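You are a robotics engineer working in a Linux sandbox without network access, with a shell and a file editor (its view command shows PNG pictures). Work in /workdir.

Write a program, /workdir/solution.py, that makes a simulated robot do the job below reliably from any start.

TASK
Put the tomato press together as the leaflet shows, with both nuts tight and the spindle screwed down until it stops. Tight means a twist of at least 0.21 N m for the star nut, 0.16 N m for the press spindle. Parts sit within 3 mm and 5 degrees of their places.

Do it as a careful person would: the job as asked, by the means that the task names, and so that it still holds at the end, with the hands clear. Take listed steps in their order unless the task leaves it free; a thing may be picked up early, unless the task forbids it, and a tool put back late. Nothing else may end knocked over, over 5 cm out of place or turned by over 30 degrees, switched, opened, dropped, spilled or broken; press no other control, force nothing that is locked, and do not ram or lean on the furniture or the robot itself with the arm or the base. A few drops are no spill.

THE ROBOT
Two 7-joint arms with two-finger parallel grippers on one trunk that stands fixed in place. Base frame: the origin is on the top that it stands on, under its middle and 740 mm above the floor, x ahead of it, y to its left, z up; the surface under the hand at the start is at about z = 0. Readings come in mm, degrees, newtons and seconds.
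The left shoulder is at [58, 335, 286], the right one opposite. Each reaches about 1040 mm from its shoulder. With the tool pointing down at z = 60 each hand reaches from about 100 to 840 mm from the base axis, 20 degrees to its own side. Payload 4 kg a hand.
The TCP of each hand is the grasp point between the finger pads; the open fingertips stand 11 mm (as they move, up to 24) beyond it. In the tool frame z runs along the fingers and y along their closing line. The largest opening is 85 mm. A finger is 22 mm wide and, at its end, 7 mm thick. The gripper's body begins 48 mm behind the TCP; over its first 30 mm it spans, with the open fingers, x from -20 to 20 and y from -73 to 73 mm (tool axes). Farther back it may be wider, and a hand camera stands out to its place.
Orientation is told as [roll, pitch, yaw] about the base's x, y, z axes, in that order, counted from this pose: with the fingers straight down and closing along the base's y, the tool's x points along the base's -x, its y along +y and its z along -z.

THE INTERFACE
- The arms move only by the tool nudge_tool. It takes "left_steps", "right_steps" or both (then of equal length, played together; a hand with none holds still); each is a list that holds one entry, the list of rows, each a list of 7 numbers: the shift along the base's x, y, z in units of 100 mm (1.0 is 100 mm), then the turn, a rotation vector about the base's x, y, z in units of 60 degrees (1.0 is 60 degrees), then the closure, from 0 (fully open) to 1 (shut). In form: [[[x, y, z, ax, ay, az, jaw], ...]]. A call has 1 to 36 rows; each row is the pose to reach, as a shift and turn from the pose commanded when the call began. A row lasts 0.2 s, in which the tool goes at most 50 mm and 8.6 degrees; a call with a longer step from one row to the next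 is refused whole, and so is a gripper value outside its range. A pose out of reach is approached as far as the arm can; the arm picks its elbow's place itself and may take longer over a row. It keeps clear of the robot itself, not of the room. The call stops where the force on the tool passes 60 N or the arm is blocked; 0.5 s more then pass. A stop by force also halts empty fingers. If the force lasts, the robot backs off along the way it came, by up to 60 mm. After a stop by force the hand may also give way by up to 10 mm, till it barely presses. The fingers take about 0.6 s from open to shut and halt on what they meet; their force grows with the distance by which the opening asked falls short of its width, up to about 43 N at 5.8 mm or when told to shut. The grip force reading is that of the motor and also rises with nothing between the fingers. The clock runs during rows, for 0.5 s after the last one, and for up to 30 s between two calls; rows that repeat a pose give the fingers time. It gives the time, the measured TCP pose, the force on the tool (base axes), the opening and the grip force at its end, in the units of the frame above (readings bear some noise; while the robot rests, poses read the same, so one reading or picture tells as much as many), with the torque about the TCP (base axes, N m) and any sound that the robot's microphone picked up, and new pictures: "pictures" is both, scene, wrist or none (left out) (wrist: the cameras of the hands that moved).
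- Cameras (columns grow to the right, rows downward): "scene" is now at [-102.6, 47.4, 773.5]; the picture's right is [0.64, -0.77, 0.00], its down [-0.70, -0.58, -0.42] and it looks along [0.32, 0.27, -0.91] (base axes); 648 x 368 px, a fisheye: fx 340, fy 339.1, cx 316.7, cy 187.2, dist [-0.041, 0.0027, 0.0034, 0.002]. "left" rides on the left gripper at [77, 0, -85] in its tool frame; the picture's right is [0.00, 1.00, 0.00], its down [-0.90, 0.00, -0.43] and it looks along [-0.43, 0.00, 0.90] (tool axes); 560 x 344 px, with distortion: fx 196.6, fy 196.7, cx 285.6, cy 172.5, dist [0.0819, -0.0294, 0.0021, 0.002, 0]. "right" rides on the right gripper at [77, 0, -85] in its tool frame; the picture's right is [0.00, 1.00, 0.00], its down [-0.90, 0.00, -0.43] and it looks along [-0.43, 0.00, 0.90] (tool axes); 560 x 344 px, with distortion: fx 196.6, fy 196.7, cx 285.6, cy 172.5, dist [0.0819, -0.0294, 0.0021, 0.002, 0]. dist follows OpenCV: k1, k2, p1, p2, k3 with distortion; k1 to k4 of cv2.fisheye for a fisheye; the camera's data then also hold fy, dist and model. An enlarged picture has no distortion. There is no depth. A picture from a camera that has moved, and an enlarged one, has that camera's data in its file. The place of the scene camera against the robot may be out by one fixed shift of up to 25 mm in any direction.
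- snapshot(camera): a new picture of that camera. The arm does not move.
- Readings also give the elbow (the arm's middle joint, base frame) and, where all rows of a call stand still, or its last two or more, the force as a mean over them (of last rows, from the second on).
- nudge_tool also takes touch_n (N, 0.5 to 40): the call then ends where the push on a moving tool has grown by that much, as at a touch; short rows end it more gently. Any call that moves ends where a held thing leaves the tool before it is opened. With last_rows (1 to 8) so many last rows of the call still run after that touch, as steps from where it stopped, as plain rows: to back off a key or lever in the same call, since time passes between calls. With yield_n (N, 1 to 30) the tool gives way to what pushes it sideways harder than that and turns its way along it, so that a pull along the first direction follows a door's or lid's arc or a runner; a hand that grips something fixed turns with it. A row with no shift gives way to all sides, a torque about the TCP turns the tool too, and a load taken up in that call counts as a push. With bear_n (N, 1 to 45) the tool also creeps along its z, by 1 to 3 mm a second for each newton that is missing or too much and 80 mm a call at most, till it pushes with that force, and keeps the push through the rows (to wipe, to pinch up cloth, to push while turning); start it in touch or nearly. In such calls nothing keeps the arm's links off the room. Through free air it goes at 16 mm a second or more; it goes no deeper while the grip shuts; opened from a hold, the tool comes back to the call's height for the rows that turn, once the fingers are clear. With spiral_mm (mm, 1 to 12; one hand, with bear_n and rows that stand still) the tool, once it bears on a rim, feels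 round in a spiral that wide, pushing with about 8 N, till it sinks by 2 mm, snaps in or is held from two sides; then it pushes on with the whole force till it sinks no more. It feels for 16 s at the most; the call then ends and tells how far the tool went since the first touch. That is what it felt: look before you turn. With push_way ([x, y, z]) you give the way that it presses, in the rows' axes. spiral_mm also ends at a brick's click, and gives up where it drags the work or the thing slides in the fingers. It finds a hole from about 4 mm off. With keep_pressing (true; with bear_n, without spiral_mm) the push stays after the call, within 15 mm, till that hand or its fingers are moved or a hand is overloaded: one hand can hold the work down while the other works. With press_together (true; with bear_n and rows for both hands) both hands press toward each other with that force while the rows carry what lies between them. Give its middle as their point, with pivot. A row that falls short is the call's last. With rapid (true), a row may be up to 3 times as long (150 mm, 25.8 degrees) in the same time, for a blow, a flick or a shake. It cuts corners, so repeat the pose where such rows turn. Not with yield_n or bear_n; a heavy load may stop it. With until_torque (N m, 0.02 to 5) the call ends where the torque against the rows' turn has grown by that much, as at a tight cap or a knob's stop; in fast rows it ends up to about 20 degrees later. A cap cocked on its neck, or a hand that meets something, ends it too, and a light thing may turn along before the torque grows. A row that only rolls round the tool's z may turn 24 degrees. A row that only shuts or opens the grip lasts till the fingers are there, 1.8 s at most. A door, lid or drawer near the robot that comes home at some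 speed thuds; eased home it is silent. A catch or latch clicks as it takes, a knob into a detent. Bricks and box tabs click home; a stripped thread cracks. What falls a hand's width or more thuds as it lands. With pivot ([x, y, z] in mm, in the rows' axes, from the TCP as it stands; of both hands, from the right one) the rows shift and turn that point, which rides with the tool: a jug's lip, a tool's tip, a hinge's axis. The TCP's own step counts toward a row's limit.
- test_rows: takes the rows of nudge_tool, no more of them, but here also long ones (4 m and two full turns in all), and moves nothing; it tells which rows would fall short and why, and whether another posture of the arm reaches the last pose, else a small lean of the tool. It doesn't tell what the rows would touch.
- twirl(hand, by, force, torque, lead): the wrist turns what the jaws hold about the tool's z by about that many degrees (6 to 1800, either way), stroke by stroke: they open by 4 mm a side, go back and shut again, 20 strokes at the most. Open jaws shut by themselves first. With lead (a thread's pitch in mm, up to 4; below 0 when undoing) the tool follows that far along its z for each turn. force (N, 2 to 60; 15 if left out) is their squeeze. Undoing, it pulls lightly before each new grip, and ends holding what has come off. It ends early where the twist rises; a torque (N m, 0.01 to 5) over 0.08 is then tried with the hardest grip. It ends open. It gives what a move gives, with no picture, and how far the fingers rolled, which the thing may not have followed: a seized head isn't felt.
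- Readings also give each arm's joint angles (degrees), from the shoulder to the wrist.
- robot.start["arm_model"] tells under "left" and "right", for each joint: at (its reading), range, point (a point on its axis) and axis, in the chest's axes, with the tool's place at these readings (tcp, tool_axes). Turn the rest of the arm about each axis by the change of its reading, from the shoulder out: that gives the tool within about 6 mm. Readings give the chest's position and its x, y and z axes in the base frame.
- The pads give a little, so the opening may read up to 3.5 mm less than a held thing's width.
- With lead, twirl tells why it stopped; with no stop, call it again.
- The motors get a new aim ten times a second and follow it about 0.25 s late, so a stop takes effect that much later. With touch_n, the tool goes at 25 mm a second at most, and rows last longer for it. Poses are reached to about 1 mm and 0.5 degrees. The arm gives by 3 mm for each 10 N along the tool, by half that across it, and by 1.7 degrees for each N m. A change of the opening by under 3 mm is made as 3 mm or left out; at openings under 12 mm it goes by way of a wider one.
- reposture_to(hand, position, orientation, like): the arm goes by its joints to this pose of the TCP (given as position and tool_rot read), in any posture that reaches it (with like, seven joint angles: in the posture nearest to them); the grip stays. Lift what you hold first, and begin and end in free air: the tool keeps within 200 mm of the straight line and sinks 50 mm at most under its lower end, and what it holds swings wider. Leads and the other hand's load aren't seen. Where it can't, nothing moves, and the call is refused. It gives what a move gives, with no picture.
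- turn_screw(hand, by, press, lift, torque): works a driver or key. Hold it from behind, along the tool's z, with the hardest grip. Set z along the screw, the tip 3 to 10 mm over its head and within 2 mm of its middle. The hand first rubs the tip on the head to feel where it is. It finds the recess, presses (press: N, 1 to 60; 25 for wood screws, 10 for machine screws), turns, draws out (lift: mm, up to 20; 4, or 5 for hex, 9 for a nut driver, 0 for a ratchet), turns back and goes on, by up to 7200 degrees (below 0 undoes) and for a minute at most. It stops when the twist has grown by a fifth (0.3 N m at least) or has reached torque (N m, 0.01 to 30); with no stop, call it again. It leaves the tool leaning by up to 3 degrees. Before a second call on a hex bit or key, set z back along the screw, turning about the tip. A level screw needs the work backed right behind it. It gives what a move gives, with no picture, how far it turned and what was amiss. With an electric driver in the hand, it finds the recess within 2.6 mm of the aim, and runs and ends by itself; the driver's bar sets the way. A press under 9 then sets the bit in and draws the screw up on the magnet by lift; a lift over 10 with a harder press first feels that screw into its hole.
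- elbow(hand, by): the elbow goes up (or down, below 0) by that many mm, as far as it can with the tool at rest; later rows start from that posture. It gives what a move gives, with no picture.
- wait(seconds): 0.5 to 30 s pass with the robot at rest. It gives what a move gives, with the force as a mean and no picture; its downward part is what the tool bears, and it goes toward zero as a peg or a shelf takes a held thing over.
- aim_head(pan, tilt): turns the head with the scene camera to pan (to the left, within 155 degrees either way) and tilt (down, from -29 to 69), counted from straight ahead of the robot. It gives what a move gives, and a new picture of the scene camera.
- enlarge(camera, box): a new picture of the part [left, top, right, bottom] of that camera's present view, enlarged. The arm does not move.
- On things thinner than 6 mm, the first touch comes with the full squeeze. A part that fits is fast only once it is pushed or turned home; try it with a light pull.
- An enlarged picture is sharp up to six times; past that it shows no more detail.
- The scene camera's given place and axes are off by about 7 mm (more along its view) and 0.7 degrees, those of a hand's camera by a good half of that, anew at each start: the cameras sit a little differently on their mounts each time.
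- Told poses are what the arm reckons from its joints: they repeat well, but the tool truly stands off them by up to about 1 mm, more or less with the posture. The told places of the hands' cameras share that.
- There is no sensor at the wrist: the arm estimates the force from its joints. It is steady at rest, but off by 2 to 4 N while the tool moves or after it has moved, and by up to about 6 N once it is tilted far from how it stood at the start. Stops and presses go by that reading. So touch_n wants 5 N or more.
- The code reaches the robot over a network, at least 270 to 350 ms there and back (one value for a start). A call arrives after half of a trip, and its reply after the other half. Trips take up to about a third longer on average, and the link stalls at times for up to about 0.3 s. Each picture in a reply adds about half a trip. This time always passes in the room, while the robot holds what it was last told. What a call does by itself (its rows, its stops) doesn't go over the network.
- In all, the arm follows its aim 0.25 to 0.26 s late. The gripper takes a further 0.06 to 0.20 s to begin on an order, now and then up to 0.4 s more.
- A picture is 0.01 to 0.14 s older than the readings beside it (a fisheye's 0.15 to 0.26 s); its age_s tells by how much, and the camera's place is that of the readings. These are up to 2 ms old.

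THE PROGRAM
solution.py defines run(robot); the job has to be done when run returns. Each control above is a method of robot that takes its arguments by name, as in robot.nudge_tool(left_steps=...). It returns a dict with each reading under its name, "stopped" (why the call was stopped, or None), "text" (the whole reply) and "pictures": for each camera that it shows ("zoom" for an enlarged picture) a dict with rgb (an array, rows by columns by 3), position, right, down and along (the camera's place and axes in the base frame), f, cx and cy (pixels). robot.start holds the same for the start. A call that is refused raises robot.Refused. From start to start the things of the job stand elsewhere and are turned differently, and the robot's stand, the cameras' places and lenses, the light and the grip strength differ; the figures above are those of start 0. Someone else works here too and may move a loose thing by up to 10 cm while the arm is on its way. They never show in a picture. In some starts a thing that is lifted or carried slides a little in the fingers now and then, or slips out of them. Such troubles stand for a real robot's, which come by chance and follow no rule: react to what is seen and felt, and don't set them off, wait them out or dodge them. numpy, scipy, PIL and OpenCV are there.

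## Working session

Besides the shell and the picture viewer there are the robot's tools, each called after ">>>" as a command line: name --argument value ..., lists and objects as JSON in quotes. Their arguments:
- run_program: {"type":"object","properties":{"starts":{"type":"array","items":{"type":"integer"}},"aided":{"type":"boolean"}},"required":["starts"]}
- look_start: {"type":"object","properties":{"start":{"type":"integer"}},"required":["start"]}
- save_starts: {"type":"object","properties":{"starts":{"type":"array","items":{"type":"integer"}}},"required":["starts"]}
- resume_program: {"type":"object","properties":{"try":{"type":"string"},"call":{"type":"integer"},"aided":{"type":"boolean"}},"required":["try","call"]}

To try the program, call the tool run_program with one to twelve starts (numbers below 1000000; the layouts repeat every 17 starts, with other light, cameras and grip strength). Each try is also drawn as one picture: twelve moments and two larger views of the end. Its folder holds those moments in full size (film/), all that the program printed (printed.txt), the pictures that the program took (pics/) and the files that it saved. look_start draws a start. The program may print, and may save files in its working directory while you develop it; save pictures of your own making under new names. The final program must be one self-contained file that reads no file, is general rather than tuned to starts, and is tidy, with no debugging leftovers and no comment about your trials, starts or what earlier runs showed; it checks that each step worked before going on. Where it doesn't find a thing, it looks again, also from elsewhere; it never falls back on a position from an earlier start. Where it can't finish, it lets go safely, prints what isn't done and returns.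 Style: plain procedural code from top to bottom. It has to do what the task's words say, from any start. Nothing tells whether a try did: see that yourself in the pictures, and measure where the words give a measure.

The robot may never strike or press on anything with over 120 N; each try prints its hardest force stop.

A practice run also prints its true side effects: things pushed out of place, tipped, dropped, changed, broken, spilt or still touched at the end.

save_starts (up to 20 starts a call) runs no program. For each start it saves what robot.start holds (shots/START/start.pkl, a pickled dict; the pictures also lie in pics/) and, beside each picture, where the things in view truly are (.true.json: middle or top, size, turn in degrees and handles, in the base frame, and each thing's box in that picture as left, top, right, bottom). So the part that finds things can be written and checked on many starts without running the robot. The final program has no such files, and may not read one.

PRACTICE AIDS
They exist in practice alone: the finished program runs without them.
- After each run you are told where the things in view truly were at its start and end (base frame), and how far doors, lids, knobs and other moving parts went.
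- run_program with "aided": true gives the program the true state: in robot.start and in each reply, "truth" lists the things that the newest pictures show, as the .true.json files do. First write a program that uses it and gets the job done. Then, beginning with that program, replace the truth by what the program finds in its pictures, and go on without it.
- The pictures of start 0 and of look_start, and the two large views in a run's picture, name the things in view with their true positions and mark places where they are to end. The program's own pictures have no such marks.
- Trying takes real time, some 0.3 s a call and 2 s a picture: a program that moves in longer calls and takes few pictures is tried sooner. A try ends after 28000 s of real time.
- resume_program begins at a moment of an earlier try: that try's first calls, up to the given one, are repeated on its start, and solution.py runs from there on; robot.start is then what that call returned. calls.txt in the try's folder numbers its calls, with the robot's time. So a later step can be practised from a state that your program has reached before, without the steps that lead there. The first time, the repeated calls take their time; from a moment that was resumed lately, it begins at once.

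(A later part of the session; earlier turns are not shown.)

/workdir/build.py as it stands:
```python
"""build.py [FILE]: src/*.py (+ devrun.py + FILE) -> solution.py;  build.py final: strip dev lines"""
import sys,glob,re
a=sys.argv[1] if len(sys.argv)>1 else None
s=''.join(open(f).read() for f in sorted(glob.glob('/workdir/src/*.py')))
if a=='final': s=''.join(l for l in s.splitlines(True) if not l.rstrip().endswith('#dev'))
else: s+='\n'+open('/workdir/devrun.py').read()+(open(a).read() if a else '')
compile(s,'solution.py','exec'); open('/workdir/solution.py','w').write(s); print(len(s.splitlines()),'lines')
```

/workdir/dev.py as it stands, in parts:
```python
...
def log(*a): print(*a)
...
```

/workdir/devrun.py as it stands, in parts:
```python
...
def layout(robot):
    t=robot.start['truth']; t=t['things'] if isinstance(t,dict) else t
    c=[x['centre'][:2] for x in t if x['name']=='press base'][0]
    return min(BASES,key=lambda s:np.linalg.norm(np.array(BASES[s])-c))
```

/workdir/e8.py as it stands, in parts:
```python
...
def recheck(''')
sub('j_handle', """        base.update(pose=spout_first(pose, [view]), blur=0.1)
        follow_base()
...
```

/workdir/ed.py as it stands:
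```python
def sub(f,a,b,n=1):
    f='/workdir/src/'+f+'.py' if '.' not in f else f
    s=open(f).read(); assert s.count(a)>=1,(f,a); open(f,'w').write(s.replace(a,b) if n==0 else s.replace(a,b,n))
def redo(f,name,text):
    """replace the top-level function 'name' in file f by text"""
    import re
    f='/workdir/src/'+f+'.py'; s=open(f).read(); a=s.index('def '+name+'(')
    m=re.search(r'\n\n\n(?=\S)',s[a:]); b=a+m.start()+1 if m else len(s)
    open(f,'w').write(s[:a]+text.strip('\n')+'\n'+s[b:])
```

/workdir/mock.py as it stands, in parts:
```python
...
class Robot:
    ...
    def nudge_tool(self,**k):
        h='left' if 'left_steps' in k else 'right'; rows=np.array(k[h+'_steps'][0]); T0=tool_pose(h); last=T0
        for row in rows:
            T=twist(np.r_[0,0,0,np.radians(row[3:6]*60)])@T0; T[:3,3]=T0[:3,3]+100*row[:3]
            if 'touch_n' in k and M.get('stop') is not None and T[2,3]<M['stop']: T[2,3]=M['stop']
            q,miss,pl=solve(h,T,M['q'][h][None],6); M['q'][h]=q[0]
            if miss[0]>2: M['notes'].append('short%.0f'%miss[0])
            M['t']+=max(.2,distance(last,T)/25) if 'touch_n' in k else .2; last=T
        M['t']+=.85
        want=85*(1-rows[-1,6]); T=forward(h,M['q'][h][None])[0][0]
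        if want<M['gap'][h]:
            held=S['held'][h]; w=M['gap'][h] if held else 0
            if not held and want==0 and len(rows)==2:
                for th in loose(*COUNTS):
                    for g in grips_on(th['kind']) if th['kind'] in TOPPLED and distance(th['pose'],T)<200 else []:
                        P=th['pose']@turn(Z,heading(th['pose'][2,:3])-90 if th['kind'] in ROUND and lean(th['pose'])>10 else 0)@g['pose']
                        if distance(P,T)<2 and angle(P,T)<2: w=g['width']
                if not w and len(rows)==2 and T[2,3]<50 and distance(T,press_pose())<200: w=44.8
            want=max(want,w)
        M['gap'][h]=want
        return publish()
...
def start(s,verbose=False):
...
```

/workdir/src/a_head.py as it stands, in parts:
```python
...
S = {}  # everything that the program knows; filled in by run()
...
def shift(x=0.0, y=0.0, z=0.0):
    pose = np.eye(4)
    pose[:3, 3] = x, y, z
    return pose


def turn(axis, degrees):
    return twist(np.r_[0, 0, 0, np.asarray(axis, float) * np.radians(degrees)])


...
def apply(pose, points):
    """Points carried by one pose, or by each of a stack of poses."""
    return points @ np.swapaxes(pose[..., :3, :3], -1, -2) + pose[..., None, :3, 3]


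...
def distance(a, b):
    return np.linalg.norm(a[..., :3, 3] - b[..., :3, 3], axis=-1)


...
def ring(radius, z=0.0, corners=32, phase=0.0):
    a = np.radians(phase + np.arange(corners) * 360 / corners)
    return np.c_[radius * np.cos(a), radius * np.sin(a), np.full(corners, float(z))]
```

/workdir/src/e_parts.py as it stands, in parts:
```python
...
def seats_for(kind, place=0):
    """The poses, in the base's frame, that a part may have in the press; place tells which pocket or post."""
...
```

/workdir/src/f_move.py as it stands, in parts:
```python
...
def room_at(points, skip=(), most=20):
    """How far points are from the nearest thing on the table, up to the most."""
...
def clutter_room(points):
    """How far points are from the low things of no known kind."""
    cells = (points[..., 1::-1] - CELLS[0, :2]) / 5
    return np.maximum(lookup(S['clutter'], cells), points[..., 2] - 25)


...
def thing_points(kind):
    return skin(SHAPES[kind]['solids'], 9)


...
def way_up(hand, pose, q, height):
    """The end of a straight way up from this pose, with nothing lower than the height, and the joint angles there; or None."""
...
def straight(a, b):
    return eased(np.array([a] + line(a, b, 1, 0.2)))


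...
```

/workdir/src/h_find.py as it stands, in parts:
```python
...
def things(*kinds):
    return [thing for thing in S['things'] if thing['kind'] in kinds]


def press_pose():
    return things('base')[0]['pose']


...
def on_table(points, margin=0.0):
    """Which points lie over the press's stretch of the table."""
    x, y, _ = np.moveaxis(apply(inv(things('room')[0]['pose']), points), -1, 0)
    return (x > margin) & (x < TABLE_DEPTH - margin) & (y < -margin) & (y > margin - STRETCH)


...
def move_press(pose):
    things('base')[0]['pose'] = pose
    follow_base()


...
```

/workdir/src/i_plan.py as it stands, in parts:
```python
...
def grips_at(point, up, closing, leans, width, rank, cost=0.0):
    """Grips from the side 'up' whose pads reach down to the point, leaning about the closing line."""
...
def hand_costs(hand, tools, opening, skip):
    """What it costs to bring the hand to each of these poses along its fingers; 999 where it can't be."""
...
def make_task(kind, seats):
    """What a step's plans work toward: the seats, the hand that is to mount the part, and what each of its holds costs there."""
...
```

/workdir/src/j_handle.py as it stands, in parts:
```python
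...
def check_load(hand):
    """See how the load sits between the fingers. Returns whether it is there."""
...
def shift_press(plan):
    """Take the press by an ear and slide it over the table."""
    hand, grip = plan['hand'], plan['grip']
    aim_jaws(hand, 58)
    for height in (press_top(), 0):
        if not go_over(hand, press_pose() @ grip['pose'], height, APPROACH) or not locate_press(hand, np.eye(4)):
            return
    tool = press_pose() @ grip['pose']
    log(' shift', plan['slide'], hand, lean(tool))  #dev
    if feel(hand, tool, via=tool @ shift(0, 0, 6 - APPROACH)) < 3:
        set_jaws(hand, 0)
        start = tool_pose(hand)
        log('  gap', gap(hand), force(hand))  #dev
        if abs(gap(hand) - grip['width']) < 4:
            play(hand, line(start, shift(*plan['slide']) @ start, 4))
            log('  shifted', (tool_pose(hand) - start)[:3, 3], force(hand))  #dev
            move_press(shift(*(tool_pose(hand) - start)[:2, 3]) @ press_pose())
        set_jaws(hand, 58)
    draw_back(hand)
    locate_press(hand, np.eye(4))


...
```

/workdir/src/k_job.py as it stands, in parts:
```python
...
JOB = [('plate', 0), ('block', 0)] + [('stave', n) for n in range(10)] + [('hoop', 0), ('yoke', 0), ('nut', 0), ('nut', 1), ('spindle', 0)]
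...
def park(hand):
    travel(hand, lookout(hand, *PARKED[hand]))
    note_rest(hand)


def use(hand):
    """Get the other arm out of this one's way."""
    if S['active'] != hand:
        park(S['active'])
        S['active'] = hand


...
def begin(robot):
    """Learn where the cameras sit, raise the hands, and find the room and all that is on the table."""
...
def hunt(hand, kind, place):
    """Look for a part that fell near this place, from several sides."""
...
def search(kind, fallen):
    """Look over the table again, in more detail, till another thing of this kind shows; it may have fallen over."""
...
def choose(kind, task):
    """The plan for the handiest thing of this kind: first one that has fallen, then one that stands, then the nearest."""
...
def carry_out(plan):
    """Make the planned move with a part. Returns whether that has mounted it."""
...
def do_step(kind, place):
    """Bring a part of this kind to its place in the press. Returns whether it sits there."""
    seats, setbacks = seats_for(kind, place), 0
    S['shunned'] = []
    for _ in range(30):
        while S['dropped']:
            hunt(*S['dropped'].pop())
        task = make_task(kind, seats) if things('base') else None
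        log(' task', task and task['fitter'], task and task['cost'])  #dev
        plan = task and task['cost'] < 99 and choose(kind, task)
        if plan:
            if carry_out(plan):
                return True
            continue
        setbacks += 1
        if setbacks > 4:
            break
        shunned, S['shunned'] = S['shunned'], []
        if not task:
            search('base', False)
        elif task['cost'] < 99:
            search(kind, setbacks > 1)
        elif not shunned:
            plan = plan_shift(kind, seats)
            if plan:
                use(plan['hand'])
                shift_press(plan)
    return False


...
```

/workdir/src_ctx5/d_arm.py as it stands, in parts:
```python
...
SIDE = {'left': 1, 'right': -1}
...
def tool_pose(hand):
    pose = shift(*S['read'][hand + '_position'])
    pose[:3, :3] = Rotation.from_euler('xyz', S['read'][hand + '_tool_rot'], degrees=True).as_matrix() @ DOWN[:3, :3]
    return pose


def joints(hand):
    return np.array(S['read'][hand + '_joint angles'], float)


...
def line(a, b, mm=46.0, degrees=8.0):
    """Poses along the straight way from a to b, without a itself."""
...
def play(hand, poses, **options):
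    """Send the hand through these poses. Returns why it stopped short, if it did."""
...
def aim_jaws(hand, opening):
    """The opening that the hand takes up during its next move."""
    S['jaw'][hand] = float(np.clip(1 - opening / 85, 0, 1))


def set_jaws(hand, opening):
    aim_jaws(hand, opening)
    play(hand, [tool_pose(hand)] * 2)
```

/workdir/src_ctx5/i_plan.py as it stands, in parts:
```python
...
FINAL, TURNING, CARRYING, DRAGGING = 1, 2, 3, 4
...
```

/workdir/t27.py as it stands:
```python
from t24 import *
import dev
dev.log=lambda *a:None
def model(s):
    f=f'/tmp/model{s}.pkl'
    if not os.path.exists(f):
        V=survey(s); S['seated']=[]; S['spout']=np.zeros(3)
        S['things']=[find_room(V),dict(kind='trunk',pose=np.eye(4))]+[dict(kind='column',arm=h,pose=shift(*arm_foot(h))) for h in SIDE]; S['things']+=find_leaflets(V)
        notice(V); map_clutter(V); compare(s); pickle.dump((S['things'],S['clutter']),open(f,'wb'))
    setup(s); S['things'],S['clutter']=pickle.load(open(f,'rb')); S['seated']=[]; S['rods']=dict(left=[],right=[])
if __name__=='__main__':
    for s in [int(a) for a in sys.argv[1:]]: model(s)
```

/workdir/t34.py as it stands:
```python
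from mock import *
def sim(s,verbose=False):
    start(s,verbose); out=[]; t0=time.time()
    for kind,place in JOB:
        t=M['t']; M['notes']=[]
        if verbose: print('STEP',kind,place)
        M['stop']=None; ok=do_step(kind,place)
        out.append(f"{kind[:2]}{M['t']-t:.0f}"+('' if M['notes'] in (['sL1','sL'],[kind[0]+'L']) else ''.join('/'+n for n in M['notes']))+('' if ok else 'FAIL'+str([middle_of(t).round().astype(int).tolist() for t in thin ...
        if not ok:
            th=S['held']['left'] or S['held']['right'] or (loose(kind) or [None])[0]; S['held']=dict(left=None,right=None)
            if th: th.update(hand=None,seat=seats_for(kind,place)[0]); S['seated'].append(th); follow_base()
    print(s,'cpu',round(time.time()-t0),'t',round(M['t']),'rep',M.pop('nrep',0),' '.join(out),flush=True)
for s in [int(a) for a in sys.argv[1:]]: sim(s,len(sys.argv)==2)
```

```bash
cd /workdir; python3 - <<'E'
from ed import *
redo('i_plan','plan_shift','''
def nut_costs():
    return np.array([make_task('nut', seats_for('nut', place))['cost'] for place in (0, 1)])


def plan_shift(place):
    """How to slide the press, by this one of its posts, the shortest way to where a hand can turn both nuts."""
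    base = things('base')[0]
    pose, press, plans = base['pose'], [base] + S['seated'], []
    post = seats_for('nut', place)[0, :3, 3] * [1, 1, 0] + 62 * Z
    grips = [grip for closing in ring(1.0, 0, 12)[:6] for grip in grips_at(post, Z, closing, [0, 15, -15, 30, -30], 18, DRAGGING)]
    holds = np.array([grip['pose'] for grip in grips])
    reach = {hand: hand_costs(hand, pose @ holds, 40, []) + [grip['cost'] for grip in grips] for hand in SIDE}
    for length in (44, 80, 120):
        for slide in ring(length, 0, 16):
            path = np.array([shift(*part * slide) @ pose for part in (0.25, 0.5, 0.75, 1)])
            points = apply(path, thing_points('base'))
            if on_table(points, 10).all() and min(room_at(points, press).min(), clutter_room(points).min()) > 8:
                move_press(path[-1])
                cost = nut_costs().sum()
                for hand in SIDE if cost < 99 else ():
                    costs = reach[hand] + np.max([hand_costs(hand, step @ holds, 40, press) for step in path[1::2]], 0)
                    plans += [dict(hand=hand, grip=grips[costs.argmin()], slide=slide, cost=8 * cost + costs.min())] * int(costs.min() < 99)
                move_press(pose)
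        if plans:
            return min(plans, key=lambda plan: plan['cost'])
    return None
''')
sub('j_handle','"""Take the press by an ear and slide it over the table."""','"""Take the press by a post and slide it over the table."""')
sub('j_handle','aim_jaws(hand, 58)','aim_jaws(hand, 40)')
sub('j_handle','set_jaws(hand, 58)','set_jaws(hand, 40)')
redo('k_job','do_step','''
def bring_within_reach():
    """Slide the press a little if a post stands where no hand could turn its nut."""
    for _ in range(3):
        S['shunned'] = []
        plan = things('base') and nut_costs().max() > 99 and plan_shift(nut_costs().argmax())
        if not plan:
            return
        use(plan['hand'])
        shift_press(plan)


def do_step(kind, place):
    """Bring a part of this kind to its place in the press. Returns whether it sits there."""
    if kind in ('plate', 'yoke'):
        bring_within_reach()
    seats, setbacks = seats_for(kind, place), 0
    S['shunned'] = []
    for _ in range(30):
        while S['dropped']:
            hunt(*S['dropped'].pop())
        task = make_task(kind, seats) if things('base') else None
        log(' task', task and task['fitter'], task and task['cost'])  #dev
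        plan = task and task['cost'] < 99 and choose(kind, task)
        if plan:
            if carry_out(plan):
                return True
            continue
        setbacks += 1
        if setbacks > 4:
            break
        S['shunned'] = []
        if not task:
            search('base', False)
        elif task['cost'] < 99:
            search(kind, setbacks > 1)
    return False
''')
sub('mock.py',"if not w and len(rows)==2 and T[2,3]<50 and distance(T,press_pose())<200: w=44.8","if not w and len(rows)==2 and 60<T[2,3]<95 and distance(T,press_pose())<200: w=18")
E
python3 t34.py 6 > /tmp/a6 2>&1 & python3 t34.py 4 > /tmp/a4 2>&1; wait; tail -1 /tmp/a4; tail -1 /tmp/a6; grep -A5 shift /tmp/a6 | head -20
```

```text
4 cpu 15 t 1469 rep 93 pl115/pR1/pL bl121/bR1/bL st42 st78 st86/sL2/sL1/sL st81/sL2/sL1/sL st64 st67 st57 st83/sL2/sL1/sL st63 st89/sL2/sL1/sL ho72/hL/hL yo27 nu115 nu109 sp159
6 cpu 12 t 1262 rep 21 pl62/shift[41. 17.]/pL bl49/bL1/bL st58 st64 st61 st59 st54 st56 st79/sL2/sL1/sL st87/sL2/sL1/sL st57 st76/sL2/sL1/sL ho30 yo27 nu138/nL1/nL nu111 sp152
54  shift [40.7 16.8  0. ] right 30.0
57   feel  [-0. -0. -0.] [0. 0. 0.]
58   gap 18 [0. 0. 0.]
61   shifted [40.7 16.8 -0. ] [0. 0. 0.]
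64  task left 2.0
79  pick plate left [149.5  12.   33. ] aim None lean 20.0 open 43 
82   feel  [-0.  0.  0.] [0. 0. 0.]
83   gap 32 [0. 0. 0.] [-0.  0.  0.]
85   lifted 32 [0. 0. 0.] [0.0, 0.0, 0.0]
--
6 cpu 12 t 1262 rep 21 pl62/shift[41. 17.]/pL bl49/bL1/bL st58 st64 st61 st59 st54 st56 st79/sL2/sL1/sL st87/sL2/sL1/sL st57 st76/sL2/sL1/sL ho30 yo27 nu138/nL1/nL nu111 sp152
```

```bash
cd /workdir; python3 - <<'E'
from ed import *
sub('i_plan',"reach = {hand: hand_costs(hand, pose @ holds, 40, []) + [grip['cost'] for grip in grips] for hand in SIDE}","reach = {hand: hand_costs(hand, pose @ holds, 40, []) + [grip['cost'] - SIDE[hand] for grip in grips] for hand in SIDE}")
E
python3 t34.py 6 | grep shift | head -2
cat > x5.py <<'E'
class Late(BaseException): pass
_command=command
def command(name,**k):
    if S['read']['t']>LIMIT: raise Late()
    return _command(name,**k)
LIMIT=1500
DROP={}
_carry_over=carry_over
def drop_it(hand):
    log('  TEST DROP',S['held'][hand]['kind'],tool_pose(hand)[:3,3]); set_jaws(hand,85); set_jaws(hand,0)
def carry_over(hand,pose,height):
    kind=S['held'][hand]['kind']
    if DROP.get(kind)=='table':
        del DROP[kind]
        up=way_up(hand,tool_pose(hand),joints(hand),110)
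        if up:
            play(hand,straight(tool_pose(hand),up[0])); play(hand,line(tool_pose(hand),tool_pose(hand)@turn(Y,12)))
        drop_it(hand)
    ok=_carry_over(hand,pose,height)
    if ok and DROP.get(kind)=='press' and distance(pose,press_pose())<200:
        del DROP[kind]; drop_it(hand); return check_load(hand)
    return ok
def run(robot):
    import traceback
    L=layout(robot); c=[x['centre'][:2] for x in robot.start['truth'] if x['name']=='press base'][0] if 0 else 0
    mode=MODES(robot)
    try:
        begin(robot)
        for kind,place in JOB:
            if kind in ('stave','hoop') and mode!='staves': continue
            if mode=='staves' and (kind,place)==('stave',7): break
            if mode=='table' and place==0: DROP[kind]='table'
            if mode=='staves' and (kind,place) in (('stave',1),('stave',3),('stave',6),('block',0)): DROP[kind]='press'
            log('STEP',kind,place,'cpu',round(time.process_time()))
            try: ok=do_step(kind,place)
            except Exception: log(traceback.format_exc()); ok=False
            if not ok:
                print('FAIL',kind,place); log('FAIL',kind,place)
                if S['held']['left'] or S['held']['right'] or kind=='yoke': break
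        park(S['active'])
    except Late: print('late')
def MODES(robot):
    return {3:'table',5:'table',13:'staves'}.get(layout(robot),'plain')
E
python3 build.py x5.py
```

```text
47  shift [40.7 16.8  0. ] left 30.0
54   shifted [40.7 16.8  0. ] [0. 0. 0.]
2289 lines
```

>>> run_program --starts '[6,15,3,5,13]' --aided true

```text
start 6: the program ran to its end; ended at 754 s after 200 calls; force stops 0; side effects: none; picture: runs/015_start6/film.png
truly, at the start (base frame, mm): press base middle [274.0, 492.0, 56.0], turned 178.0 degrees; basket stave middle [-4.0, 862.0, 5.0], turned -70.0 degrees; basket stave middle [120.0, 782.0, 5.0], turned -149.0 degrees; basket stave middle [36.0, 658.0, 5.0], turned 48.0 degrees; basket stave middle [129.0, 945.0, 5.0], turned 1.0 degrees; basket stave middle [103.0, 884.0, 10.0], turned 20.0 degrees; basket stave middle [491.0, 832.0, 5.0], turned 162.0 degrees; basket stave middle [266.0, 942.0, 5.0], turned 76.0 degrees; basket stave middle [242.0, 642.0, 5.0], turned 79.0 degrees; basket stave middle [427.0, 675.0, 5.0], turned 173.0 degrees; basket stave middle [32.0, 511.0, 5.0], turned 149.0 degrees; pressing plate middle [149.0, 13.0, 34.0], turned 141.0 degrees; thrust block middle [40.0, 201.0, 23.0], turned 168.0 degrees; basket hoop middle [286.0, 283.0, 8.0], turned -98.0 degrees; press yoke middle [355.0, 770.0, 32.0], turned -90.0 degrees; star nut middle [130.0, 271.0, 11.0], turned 109.0 degrees
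truly, at the end (base frame, mm): press base middle [276.0, 489.0, 56.0], turned 177.0 degrees; basket stave middle [-4.0, 862.0, 5.0], turned -70.0 degrees; basket stave middle [120.0, 782.0, 5.0], turned -149.0 degrees; basket stave middle [36.0, 658.0, 5.0], turned 48.0 degrees; basket stave middle [129.0, 945.0, 5.0], turned 1.0 degrees; basket stave middle [103.0, 884.0, 10.0], turned 20.0 degrees; basket stave middle [491.0, 832.0, 5.0], turned 162.0 degrees; basket stave middle [266.0, 942.0, 5.0], turned 76.0 degrees; basket stave middle [242.0, 642.0, 5.0], turned 79.0 degrees; basket stave middle [427.0, 675.0, 5.0], turned 173.0 degrees; basket stave middle [32.0, 511.0, 5.0], turned 149.0 degrees; pressing plate middle [276.0, 480.0, 52.0], turned -117.0 degrees; thrust block middle [276.0, 480.0, 98.0], turned -62.0 degrees; basket hoop middle [286.0, 283.0, 8.0], turned -98.0 degrees; press yoke middle [275.0, 480.0, 120.0], turned -3.0 degrees; star nut middle [511.0, 192.0, 11.0], turned 109.0 degrees
FAIL nut 0

start 15: the program ran to its end; ended at 1045 s after 245 calls; force stops 0; side effects: none; picture: runs/015_start15/film.png
truly, at the start (base frame, mm): press base middle [322.0, 300.0, 56.0], turned -135.0 degrees; basket stave middle [724.0, 640.0, 5.0], turned -121.0 degrees; basket stave middle [552.0, 375.0, 5.0], turned -83.0 degrees; basket stave middle [524.0, 289.0, 5.0], turned 153.0 degrees; basket stave middle [349.0, 551.0, 5.0], turned -95.0 degrees; basket stave middle [227.0, 514.0, 5.0], turned 50.0 degrees; basket stave middle [458.0, 694.0, 5.0], turned -49.0 degrees; basket stave middle [538.0, 425.0, 5.0], turned -71.0 degrees; basket stave middle [582.0, 716.0, 5.0], turned -113.0 degrees; basket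 stave middle [447.0, 601.0, 5.0], turned -53.0 degrees; basket stave middle [403.0, 149.0, 5.0], turned -40.0 degrees; pressing plate middle [-65.0, 180.0, 34.0], turned -148.0 degrees; thrust block middle [43.0, -104.0, 23.0], turned -104.0 degrees; basket hoop middle [113.0, 139.0, 8.0], turned -136.0 degrees; press yoke middle [722.0, 436.0, 32.0], turned 115.0 degrees; star nut middle [77.0, -45.0, 11.0], turned -92.0 degrees
truly, at the end (base frame, mm): press base middle [323.0, 299.0, 56.0], turned -136.0 degrees; basket stave middle [724.0, 640.0, 5.0], turned -121.0 degrees; basket stave middle [552.0, 375.0, 5.0], turned -83.0 degrees; basket stave middle [524.0, 289.0, 5.0], turned 153.0 degrees; basket stave middle [349.0, 551.0, 5.0], turned -95.0 degrees; basket stave middle [227.0, 514.0, 5.0], turned 50.0 degrees; basket stave middle [458.0, 694.0, 5.0], turned -49.0 degrees; basket stave middle [538.0, 425.0, 5.0], turned -71.0 degrees; basket stave middle [582.0, 716.0, 5.0], turned -113.0 degrees; basket stave middle [447.0, 601.0, 5.0], turned -53.0 degrees; basket stave middle [403.0, 149.0, 5.0], turned -40.0 degrees; pressing plate middle [330.0, 292.0, 52.0], turned -28.0 degrees; thrust block middle [329.0, 292.0, 98.0], turned 45.0 degrees; basket hoop middle [113.0, 139.0, 8.0], turned -136.0 degrees; press yoke middle [329.0, 293.0, 120.0], turned 44.0 degrees; star nut middle [426.0, 387.0, 111.0], turned 167.0 degrees

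start 3: the program ran to its end; ended at 1485 s after 434 calls; force stops 0; side effects: none; picture: runs/015_start3/film.png
truly, at the start (base frame, mm): press base middle [393.0, 229.0, 56.0], turned -135.0 degrees; basket stave middle [709.0, 642.0, 5.0], turned 32.0 degrees; basket stave middle [580.0, 199.0, 5.0], turned -57.0 degrees; basket stave middle [513.0, 387.0, 31.0], turned 149.0 degrees; basket stave middle [417.0, 697.0, 5.0], turned -44.0 degrees; basket stave middle [566.0, 610.0, 5.0], turned 111.0 degrees; basket stave middle [726.0, 264.0, 5.0], turned -152.0 degrees; basket stave middle [352.0, 494.0, 5.0], turned 165.0 degrees; basket stave middle [414.0, 568.0, 50.0], turned 70.0 degrees; basket stave middle [604.0, 400.0, 5.0], turned -66.0 degrees; basket stave middle [800.0, 574.0, 5.0], turned 150.0 degrees; pressing plate middle [65.0, -150.0, 34.0], turned -37.0 degrees; thrust block middle [390.0, 30.0, 23.0], turned 33.0 degrees; basket hoop middle [186.0, 73.0, 8.0], turned -134.0 degrees; press yoke middle [654.0, 364.0, 32.0], turned -135.0 degrees; star nut middle [477.0, 104.0, 11.0], turned -161.0 degrees
truly, at the end (base frame, mm): press base middle [392.0, 229.0, 56.0], turned -136.0 degrees; basket stave middle [709.0, 642.0, 5.0], turned 32.0 degrees; basket stave middle [580.0, 199.0, 5.0], turned -57.0 degrees; basket stave middle [513.0, 387.0, 31.0], turned 149.0 degrees; basket stave middle [417.0, 697.0, 5.0], turned -44.0 degrees; basket stave middle [566.0, 610.0, 5.0], turned 111.0 degrees; basket stave middle [726.0, 264.0, 5.0], turned -152.0 degrees; basket stave middle [352.0, 494.0, 5.0], turned 165.0 degrees; basket stave middle [414.0, 568.0, 50.0], turned 70.0 degrees; basket stave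 middle [604.0, 400.0, 5.0], turned -66.0 degrees; basket stave middle [800.0, 574.0, 5.0], turned 150.0 degrees; pressing plate middle [399.0, 223.0, 52.0], turned 50.0 degrees; thrust block middle [399.0, 223.0, 98.0], turned 4.0 degrees; basket hoop middle [186.0, 73.0, 8.0], turned -134.0 degrees; press yoke middle [400.0, 223.0, 120.0], turned -136.0 degrees; star nut middle [303.0, 128.0, 111.0], turned -15.0 degrees

start 5: the program ran to its end; ended at 939 s after 471 calls; force stops 0; side effects: none; picture: runs/015_start5/film.png
truly, at the start (base frame, mm): press base middle [266.0, 540.0, 56.0], turned -90.0 degrees; basket stave middle [300.0, 782.0, 5.0], turned -152.0 degrees; basket stave middle [349.0, 1041.0, 5.0], turned 174.0 degrees; basket stave middle [81.0, 638.0, 5.0], turned 91.0 degrees; basket stave middle [431.0, 761.0, 5.0], turned 90.0 degrees; basket stave middle [84.0, 496.0, 5.0], turned -124.0 degrees; basket stave middle [40.0, 806.0, 5.0], turned 5.0 degrees; basket stave middle [76.0, 978.0, 5.0], turned -150.0 degrees; basket stave middle [517.0, 853.0, 5.0], turned 43.0 degrees; basket stave middle [421.0, 609.0, 5.0], turned 152.0 degrees; basket stave middle [423.0, 504.0, 5.0], turned 6.0 degrees; pressing plate middle [169.0, 80.0, 34.0], turned -170.0 degrees; thrust block middle [519.0, 206.0, 23.0], turned -10.0 degrees; basket hoop middle [240.0, 280.0, 8.0], turned -90.0 degrees; press yoke middle [355.0, 820.0, 32.0], turned -90.0 degrees; star nut middle [360.0, 76.0, 11.0], turned 136.0 degrees
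truly, at the end (base frame, mm): press base middle [266.0, 540.0, 56.0], turned -90.0 degrees; basket stave middle [297.0, 776.0, 5.0], turned -153.0 degrees; basket stave middle [180.0, 678.0, 50.0], turned -140.0 degrees; basket stave middle [81.0, 638.0, 5.0], turned 91.0 degrees; basket stave middle [431.0, 761.0, 5.0], turned 90.0 degrees; basket stave middle [84.0, 496.0, 5.0], turned -124.0 degrees; basket stave middle [40.0, 806.0, 5.0], turned 5.0 degrees; basket stave middle [76.0, 978.0, 5.0], turned -150.0 degrees; basket stave middle [517.0, 853.0, 5.0], turned 43.0 degrees; basket stave middle [421.0, 609.0, 5.0], turned 152.0 degrees; basket stave middle [423.0, 504.0, 5.0], turned 6.0 degrees; pressing plate middle [276.0, 538.0, 52.0], turned -69.0 degrees; thrust block middle [538.0, 158.0, 20.0], turned 19.0 degrees; basket hoop middle [240.0, 280.0, 8.0], turned -90.0 degrees; press yoke middle [313.0, 844.0, 19.0], turned -90.0 degrees; star nut middle [360.0, 76.0, 11.0], turned 136.0 degrees
FAIL block 0
FAIL yoke 0

start 13: the program ran to its end; ended at 1503 s after 854 calls; force stops 0; side effects: none; picture: runs/015_start13/film.png
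truly, at the start (base frame, mm): press base middle [100.0, 606.0, 56.0], turned 175.0 degrees; basket stave middle [203.0, 1143.0, 5.0], turned 131.0 degrees; basket stave middle [98.0, 898.0, 11.0], turned 94.0 degrees; basket stave middle [142.0, 767.0, 5.0], turned -39.0 degrees; basket stave middle [247.0, 735.0, 5.0], turned -95.0 degrees; basket stave middle [371.0, 765.0, 5.0], turned -32.0 degrees; basket stave middle [53.0, 858.0, 5.0], turned -167.0 degrees; basket stave middle [449.0, 816.0, 5.0], turned -176.0 degrees; basket stave middle [303.0, 858.0, 5.0], turned 7.0 degrees; basket stave middle [113.0, 965.0, 5.0], turned 96.0 degrees; basket stave middle [353.0, 835.0, 5.0], turned 156.0 degrees; pressing plate middle [192.0, 154.0, 34.0], turned -75.0 degrees; thrust block middle [435.0, 92.0, 23.0], turned -169.0 degrees; basket hoop middle [373.0, 498.0, 8.0], turned 173.0 degrees; press yoke middle [439.0, 1012.0, 32.0], turned -42.0 degrees; star nut middle [305.0, 290.0, 11.0], turned -99.0 degrees
truly, at the end (base frame, mm): press base middle [100.0, 606.0, 56.0], turned 175.0 degrees; basket stave middle [203.0, 1143.0, 5.0], turned 131.0 degrees; basket stave middle [94.0, 535.0, 68.0], turned -5.0 degrees; basket stave middle [40.0, 582.0, 68.0], turned -77.0 degrees; basket stave middle [60.0, 550.0, 68.0], turned -41.0 degrees; basket stave middle [155.0, 572.0, 68.0], turned 67.0 degrees; basket stave middle [131.0, 544.0, 68.0], turned -149.0 degrees; basket stave middle [449.0, 816.0, 5.0], turned -176.0 degrees; basket stave middle [159.0, 610.0, 68.0], turned 103.0 degrees; basket stave middle [113.0, 965.0, 5.0], turned 95.0 degrees; basket stave middle [139.0, 642.0, 68.0], turned -41.0 degrees; pressing plate middle [98.0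, 595.0, 52.0], turned 55.0 degrees; thrust block middle [99.0, 595.0, 98.0], turned -66.0 degrees; basket hoop middle [373.0, 498.0, 8.0], turned 173.0 degrees; press yoke middle [439.0, 1012.0, 32.0], turned -42.0 degrees; star nut middle [305.0, 290.0, 11.0], turned -99.0 degrees
FAIL stave 3
late
```

```bash
cd /workdir; grep -v "pic \|   fit\|cand" runs/015_start6/log.txt | cut -c1-220 | head -120
```

```text
24   by joints 2 [   4.   13.   38.   71.   -8.   98. -148.] [-89.  -2.  -0.  91.  -0.  66.   0.]
44   by joints 2 [-45.  -1. -35.  87.  -2.  79.   3.] [35.  3. -0. 81. -0. 91.  0.]
55 leaflet 0.3 [ 420.  -479.3] -0.8
55 leaflet 0.5 [498.4 534.6] -0.8
55    new base score 0.40
55    new yoke score 0.49
55    new rack score 0.49
55    new plate score 0.41
55    new hoop score 0.52
55    new block score 0.41
55    new holder score 0.34
55    new spindle score 0.28
55    new nut score 0.29
55    new nut score 0.30
55    new stave score 0.54
55    new stave score 0.51
55    new stave score 0.54
55    new stave score 0.51
55    new stave score 0.53
55    new stave score 0.42
55    new stave score 0.50
55    new stave score 0.44
55    new stave score 0.44
55    new stave score 0.34
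55 STEP plate 0 cpu 13
55  task left 2.1
72  pick plate left [149.4  12.8  33. ] aim None lean 20.0 open 43 TRUE-est [-0.4  0.2  1. ] yaw 141.0 tilt 0 z [0.0, 68.0]
75   feel  [ 0.4 -0.1  0.2] [0.2 0.7 0.3]
77   gap 32.0 [0.6 0.5 1.3] [0.5 0.4 1.1]
78   lifted 32.0 [ 0.8 -0.1 -1.6] [0.15, 0.11, -0.01]
83   load plate [ 0.  -0.1  0.9] [-0.1  0.1  0.1] support 0.69 TRUE-est [ 0.7 -0.6  1. ] yaw -116.0 tilt 0 z [125.0, 194.0]
83   base [-1.4 -1.1 -0.2] [0.  0.  0.2] -0.2 support 0.91 TRUE-est [ 0.4 -1.4  0.1] yaw 178.0 tilt 0 z [0.0, 112.0]
89   feel  [ 0.3 -0.5  0.6] [-0.6 -0.3 -2.1]
89   load plate [-0.1 -0.  -0.1] [-0.   0.3  0.1] support 0.67 TRUE-est [ 0.4 -0.9  1.4] yaw -116.0 tilt 0 z [48.0, 117.0]
89   base [ 0.6 -0.  -0.1] [ 0.  -0.  -0.2] -0.3 support 0.90 TRUE-est [-0.2 -1.4  0.2] yaw 178.0 tilt 0 z [0.0, 112.0]
94   feel stopped in row 7  [-0.5  0.4  6.5] [-0.9  0.2  0. ]
94   seat height 0.5
97   sits [-0.2  0.4  2.8] 0.2 support 0.79  TRUE-est [ 0.1 -0.4  1.3] yaw -116.0 tilt 0 z [18.0, 86.0]
97 STEP block 0 cpu 14
97  task left 0.2
97   by joints None [-22.  30.  22. 116. -12.  57.   8.] [133.  26.   2. 126.  12.  68.  10.]
97  task left 0.2
102    gone stave [ 35.8 659.1   5. ] shown 1.00 own 0.11 bare 0.00
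105  pick block left [ 39.7 201.3  22.4] aim 1 lean 40.0 open 51 TRUE-est [ 0.3 -0.3  0.6] yaw 168.0 tilt 0 z [0.0, 45.0]
108   feel  [ 0.3 -0.5  0. ] [-0.8  0.2  1.2]
110   gap 39.9 [-0.5  0.5  0.9] [ 1.  -0.4  0.3]
111   lifted 39.9 [ 0.6  0.8 -0.3] [-0.11, 0.06, 0.1]
115   load block [-1.7  0.   2. ] [ 0.3  3.2 -0.3] support 0.93 TRUE-est [ 1.3 -0.9  0.3] yaw -153.0 tilt 0 z [127.0, 173.0]
118   load block [ 0.4  0.  -0.4] [ 0.1 -0.7 -0.1] support 0.88 TRUE-est [ 0.4 -0.1 -0.2] yaw -152.0 tilt 3 z [16.0, 64.0]
122   feel  [0.3 0.3 1.7] [-2.   1.3  1.8]
125  task left 0.2
130  pick block left [296.1   3.2  22.4] aim None lean 0.0 open 51 TRUE-est [-1.1 -0.2  0.6] yaw -153.0 tilt 0 z [0.0, 45.0]
134   feel  [-0.2 -0.4  0.2] [1.1 0.6 0.4]
136   gap 39.9 [1.1 0.6 0.3] [-0.1 -0.5  0.4]
137   lifted 39.9 [ 0.1  2.4 -2.1] [-0.29, 0.01, 0.1]
137   by joints 2 [ 58.  32.   6. 113.  -5.  36. -59.] [-37.   7.  -1. 130.   0.  43. -68.]
147   load block [-0.  -0.1 -0.1] [ 0.  -0.1 -0. ] support 0.95 TRUE-est [ 0.3 -0.3  0.2] yaw -60.0 tilt 0 z [126.0, 171.0]
147   base [-0.4 -0.2  0.2] [0.  0.  0.1] -0.1 support 0.92 TRUE-est [ 0.2 -1.2  0. ] yaw 178.0 tilt 0 z [0.0, 112.0]
152   feel  [-0.2  0.2 -0. ] [ 0.7  1.1 -0.7]
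152   load block [ 0.1 -0.1 -0.1] [-0.2  0.1  0. ] support 0.96 TRUE-est [ 0.7 -0.5 -0.4] yaw -60.0 tilt 0 z [94.0, 140.0]
152   base [0.2 0.3 0.1] [0. 0. 0.] 0.0 support 0.88 TRUE-est [ 0.1 -1.5 -0.1] yaw 178.0 tilt 0 z [0.0, 112.0]
156   feel stopped in row 5  [0.8 0.7 6.1] [0.1 0.9 1. ]
156   seat height 0.1
159   sits [0.3 0.6 0.4] 0.1 support 0.92  TRUE-est [0.3 0.5 0.6] yaw -60.0 tilt 0 z [75.0, 120.0]
159 STEP yoke 0 cpu 17
159  task left 0.5
166  pick yoke left [354.2 770.3  32. ] aim None lean 0.0 open 33.6 TRUE-est [ 0.8 -0.3 -0. ] yaw -90.0 tilt 0 z [0.0, 64.0]
170   feel  [ 0.8 -0.3 -0.4] [0.  1.9 0.1]
171   gap 22.1 [-0.7  2.   0.2] [ 0.6 -0.2 -0. ]
173   lifted 22.1 [-0.3  0.9 -4.8] [-0.35, -0.13, -0.05]
178   load yoke [-0.1 -0.   0.7] [-0.2 -0.9  0.1] support 0.83 TRUE-est [-0.9  0.3  1.5] yaw -2.0 tilt 1 z [132.0, 200.0]
178   base [-0.1 -1.   0.2] [-0. -0.  0.] 0.2 support 0.97 TRUE-est [ 0.2 -0.5 -0.3] yaw 178.0 tilt 0 z [0.0, 112.0]
182   feel  [ 0.4 -0.  -0.2] [ 0.1  0.  -4.7]
182   load yoke [ 0.1  0.1 -0.1] [-0.2 -0.  -0.1] support 0.79 TRUE-est [-1.  -0.6  1.7] yaw -2.0 tilt 1 z [118.0, 188.0]
182   base [-0.1  0.2 -0.4] [-0. -0.  0.] -0.2 support 0.97 TRUE-est [ 0.2 -0.7  0.1] yaw 178.0 tilt 0 z [0.0, 112.0]
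187   feel stopped in row 8  [ 0.4 -0.4  5. ] [ 0.6  1.3 -3.2]
187   seat height -1.0
190   sits [-0.7 -0.6  1.2] 0.1 support 0.95  TRUE-est [-0.5 -0.7 -0. ] yaw -2.0 tilt 0 z [88.0, 152.0]
190 STEP nut 0 cpu 18
190  task left 1998.0
190  task left 1998.0
190  task left 1998.0
190  task left 1998.0
190  task left 1998.0
190 FAIL nut 0
190 STEP nut 1 cpu 18
190  task left 0.1
204  pick nut left [130.6 272.   11. ] aim 1 lean 45.0 open 40 TRUE-est [-0.6 -1.   0. ] yaw 109.0 tilt 0 z [0.0, 22.0]
208   feel  [ 0.7 -0.7  0.5] [1.3 1.5 0.4]
209   gap 30.0 [1.3 1.7 0.3] [ 0.5 -0.3  0.7]
211   lifted 30.0 [ 0.5  2.  -0.6] [-0.13, 0.21, -0.15]
214   load nut [ 0.8  0.1 -0.6] [ 0. -0.  0.] support 0.96 TRUE-est [-0.6 -0.6 -1. ] yaw 109.0 tilt 0 z [127.0, 150.0]
217   load nut [-0.2  0.   0.2] [ 0. -0.  0.] support 0.94 TRUE-est [ 0.3 -0.5 -0.2] yaw 109.0 tilt 1 z [17.0, 40.0]
221   feel  [-0.3 -0.1  2.1] [0.2 1.1 4.6]
224  task left 0.1
231  pick nut left [234.7 119.6  11. ] aim None lean 0.0 open 40 TRUE-est [276.3  72.4   0. ] yaw 109.0 tilt 0 z [0.0, 22.0]
234   feel  [-0.1  0.1 -0.3] [-1.3  0.1  0. ]
236   gap 30.0 [-1.2  0.4  0.3] [ 0.1 -0.2  0.1]
238   lifted 30.0 [-0.3  0.2 -2.7] [-0.17, -0.09, -0.2]
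244   load nut [-1.1  0.2  1. ] [-0.  0.  0.] support 0.72 TRUE-est [ 101.6 -286.  -165.5] yaw 109.0 tilt 0 z [0.0, 22.0]
244   base [0.1 0.4 0.4] [-0.  0.  0.] 0.2 support 0.91 TRUE-est [ 0.1 -1.1 -0.3] yaw 178.0 tilt 0 z [0.0, 112.0]
249   feel  [-0.2 -0.4 -0. ] [ 0.8  0.8 -0.9]
249   load nut [-0.1  0.   0. ] [-0.  0.  0.] support 0.65 TRUE-est [ 102.5 -286.3 -119.2] yaw 109.0 tilt 0 z [0.0, 22.0]
249   base [0.1 0.2 0.1] [ 0.   0.  -0.1] 0.3 support 0.92 TRUE-est [ 0.  -1.3 -0.4] yaw 178.0 tilt 0 z [0.0, 112.0]
253   feel stopped in row 3  [ 0.6 -1.1  3.4] [ 1.1 -0.8 -1.6]
253   seat height -2.6
276   twirl fingers rolled: 360.0 | strokes: 3 [  0.4   0.3 140. ] [-45.4  25.5 -29.7 112.9  17.3  45.7  82.5] TRUE-est [ 102.3 -286.9 -109.3] yaw 109.0 tilt 0 z [0.0, 22.0]
346   twirl fingers rolled: 501.0 | strokes: 6 [ -0.    2.8 123. ] [-68.   48.1 -73.8 113.3  53.4  63.1 127.4] TRUE-est [ 102.3 -286.9 -109.3] yaw 109.0 tilt 0 z [0.0, 22.0]
410   twirl fingers rolled: 700.0 | strokes: 5 [ -1.7   4.9 123.2] [-69.1  53.4 -80.3 113.6  58.4  68.6 175.5] TRUE-est [ 102.3 -286.9 -109.3] yaw 109.0 tilt 0 z [0.0, 22.0]
476   STOPPED twirl the twist at the wrist rose to the torque asked for
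476   twirl fingers rolled: 533.0 | strokes: 6 | stopped: the twist at the wrist rose to the torque asked for [ -0.5   5.5 123.7] [-62.9  39.  -60.7 113.5  43.   53.7  46.8] TRUE-est [ 102.3 -286.9 -109.3] yaw 109.0 tilt
492   STOPPED twirl the twist at the wrist rose to the torque asked for
492   twirl fingers rolled: 0.0 | strokes: 2 | stopped: the twist at the wrist rose to the torque asked for [  1.   -0.4 130.7] [-33.4  24.  -13.  114.1   7.6  42.5 -92.9] TRUE-est [ 102.3 -286.9 -109.3] yaw 109.0 tilt 0
495   sits [-0.3 -0.5  9.6] 0.6 support 0.66 ASTRAY TRUE-est [ 102.3 -286.9 -100.5] yaw 109.0 tilt 0 z [0.0, 22.0]
495 STEP spindle 0 cpu 21
495  task left 0.7
495   by joints 2 [-34.  20. -14. 111.   6.  50. -91.] [35. 33.  0. 91. -0. 56.  9.]
508  pick spindle left [443.5  68.6  17.9] aim 1 lean 0.0 open 64 
512   feel  [0.2 0.6 0.3] [ 0.1  0.4 -0.1]
514   gap 53.1 [0.  0.8 0.3] [0.2 0.6 0.5]
```

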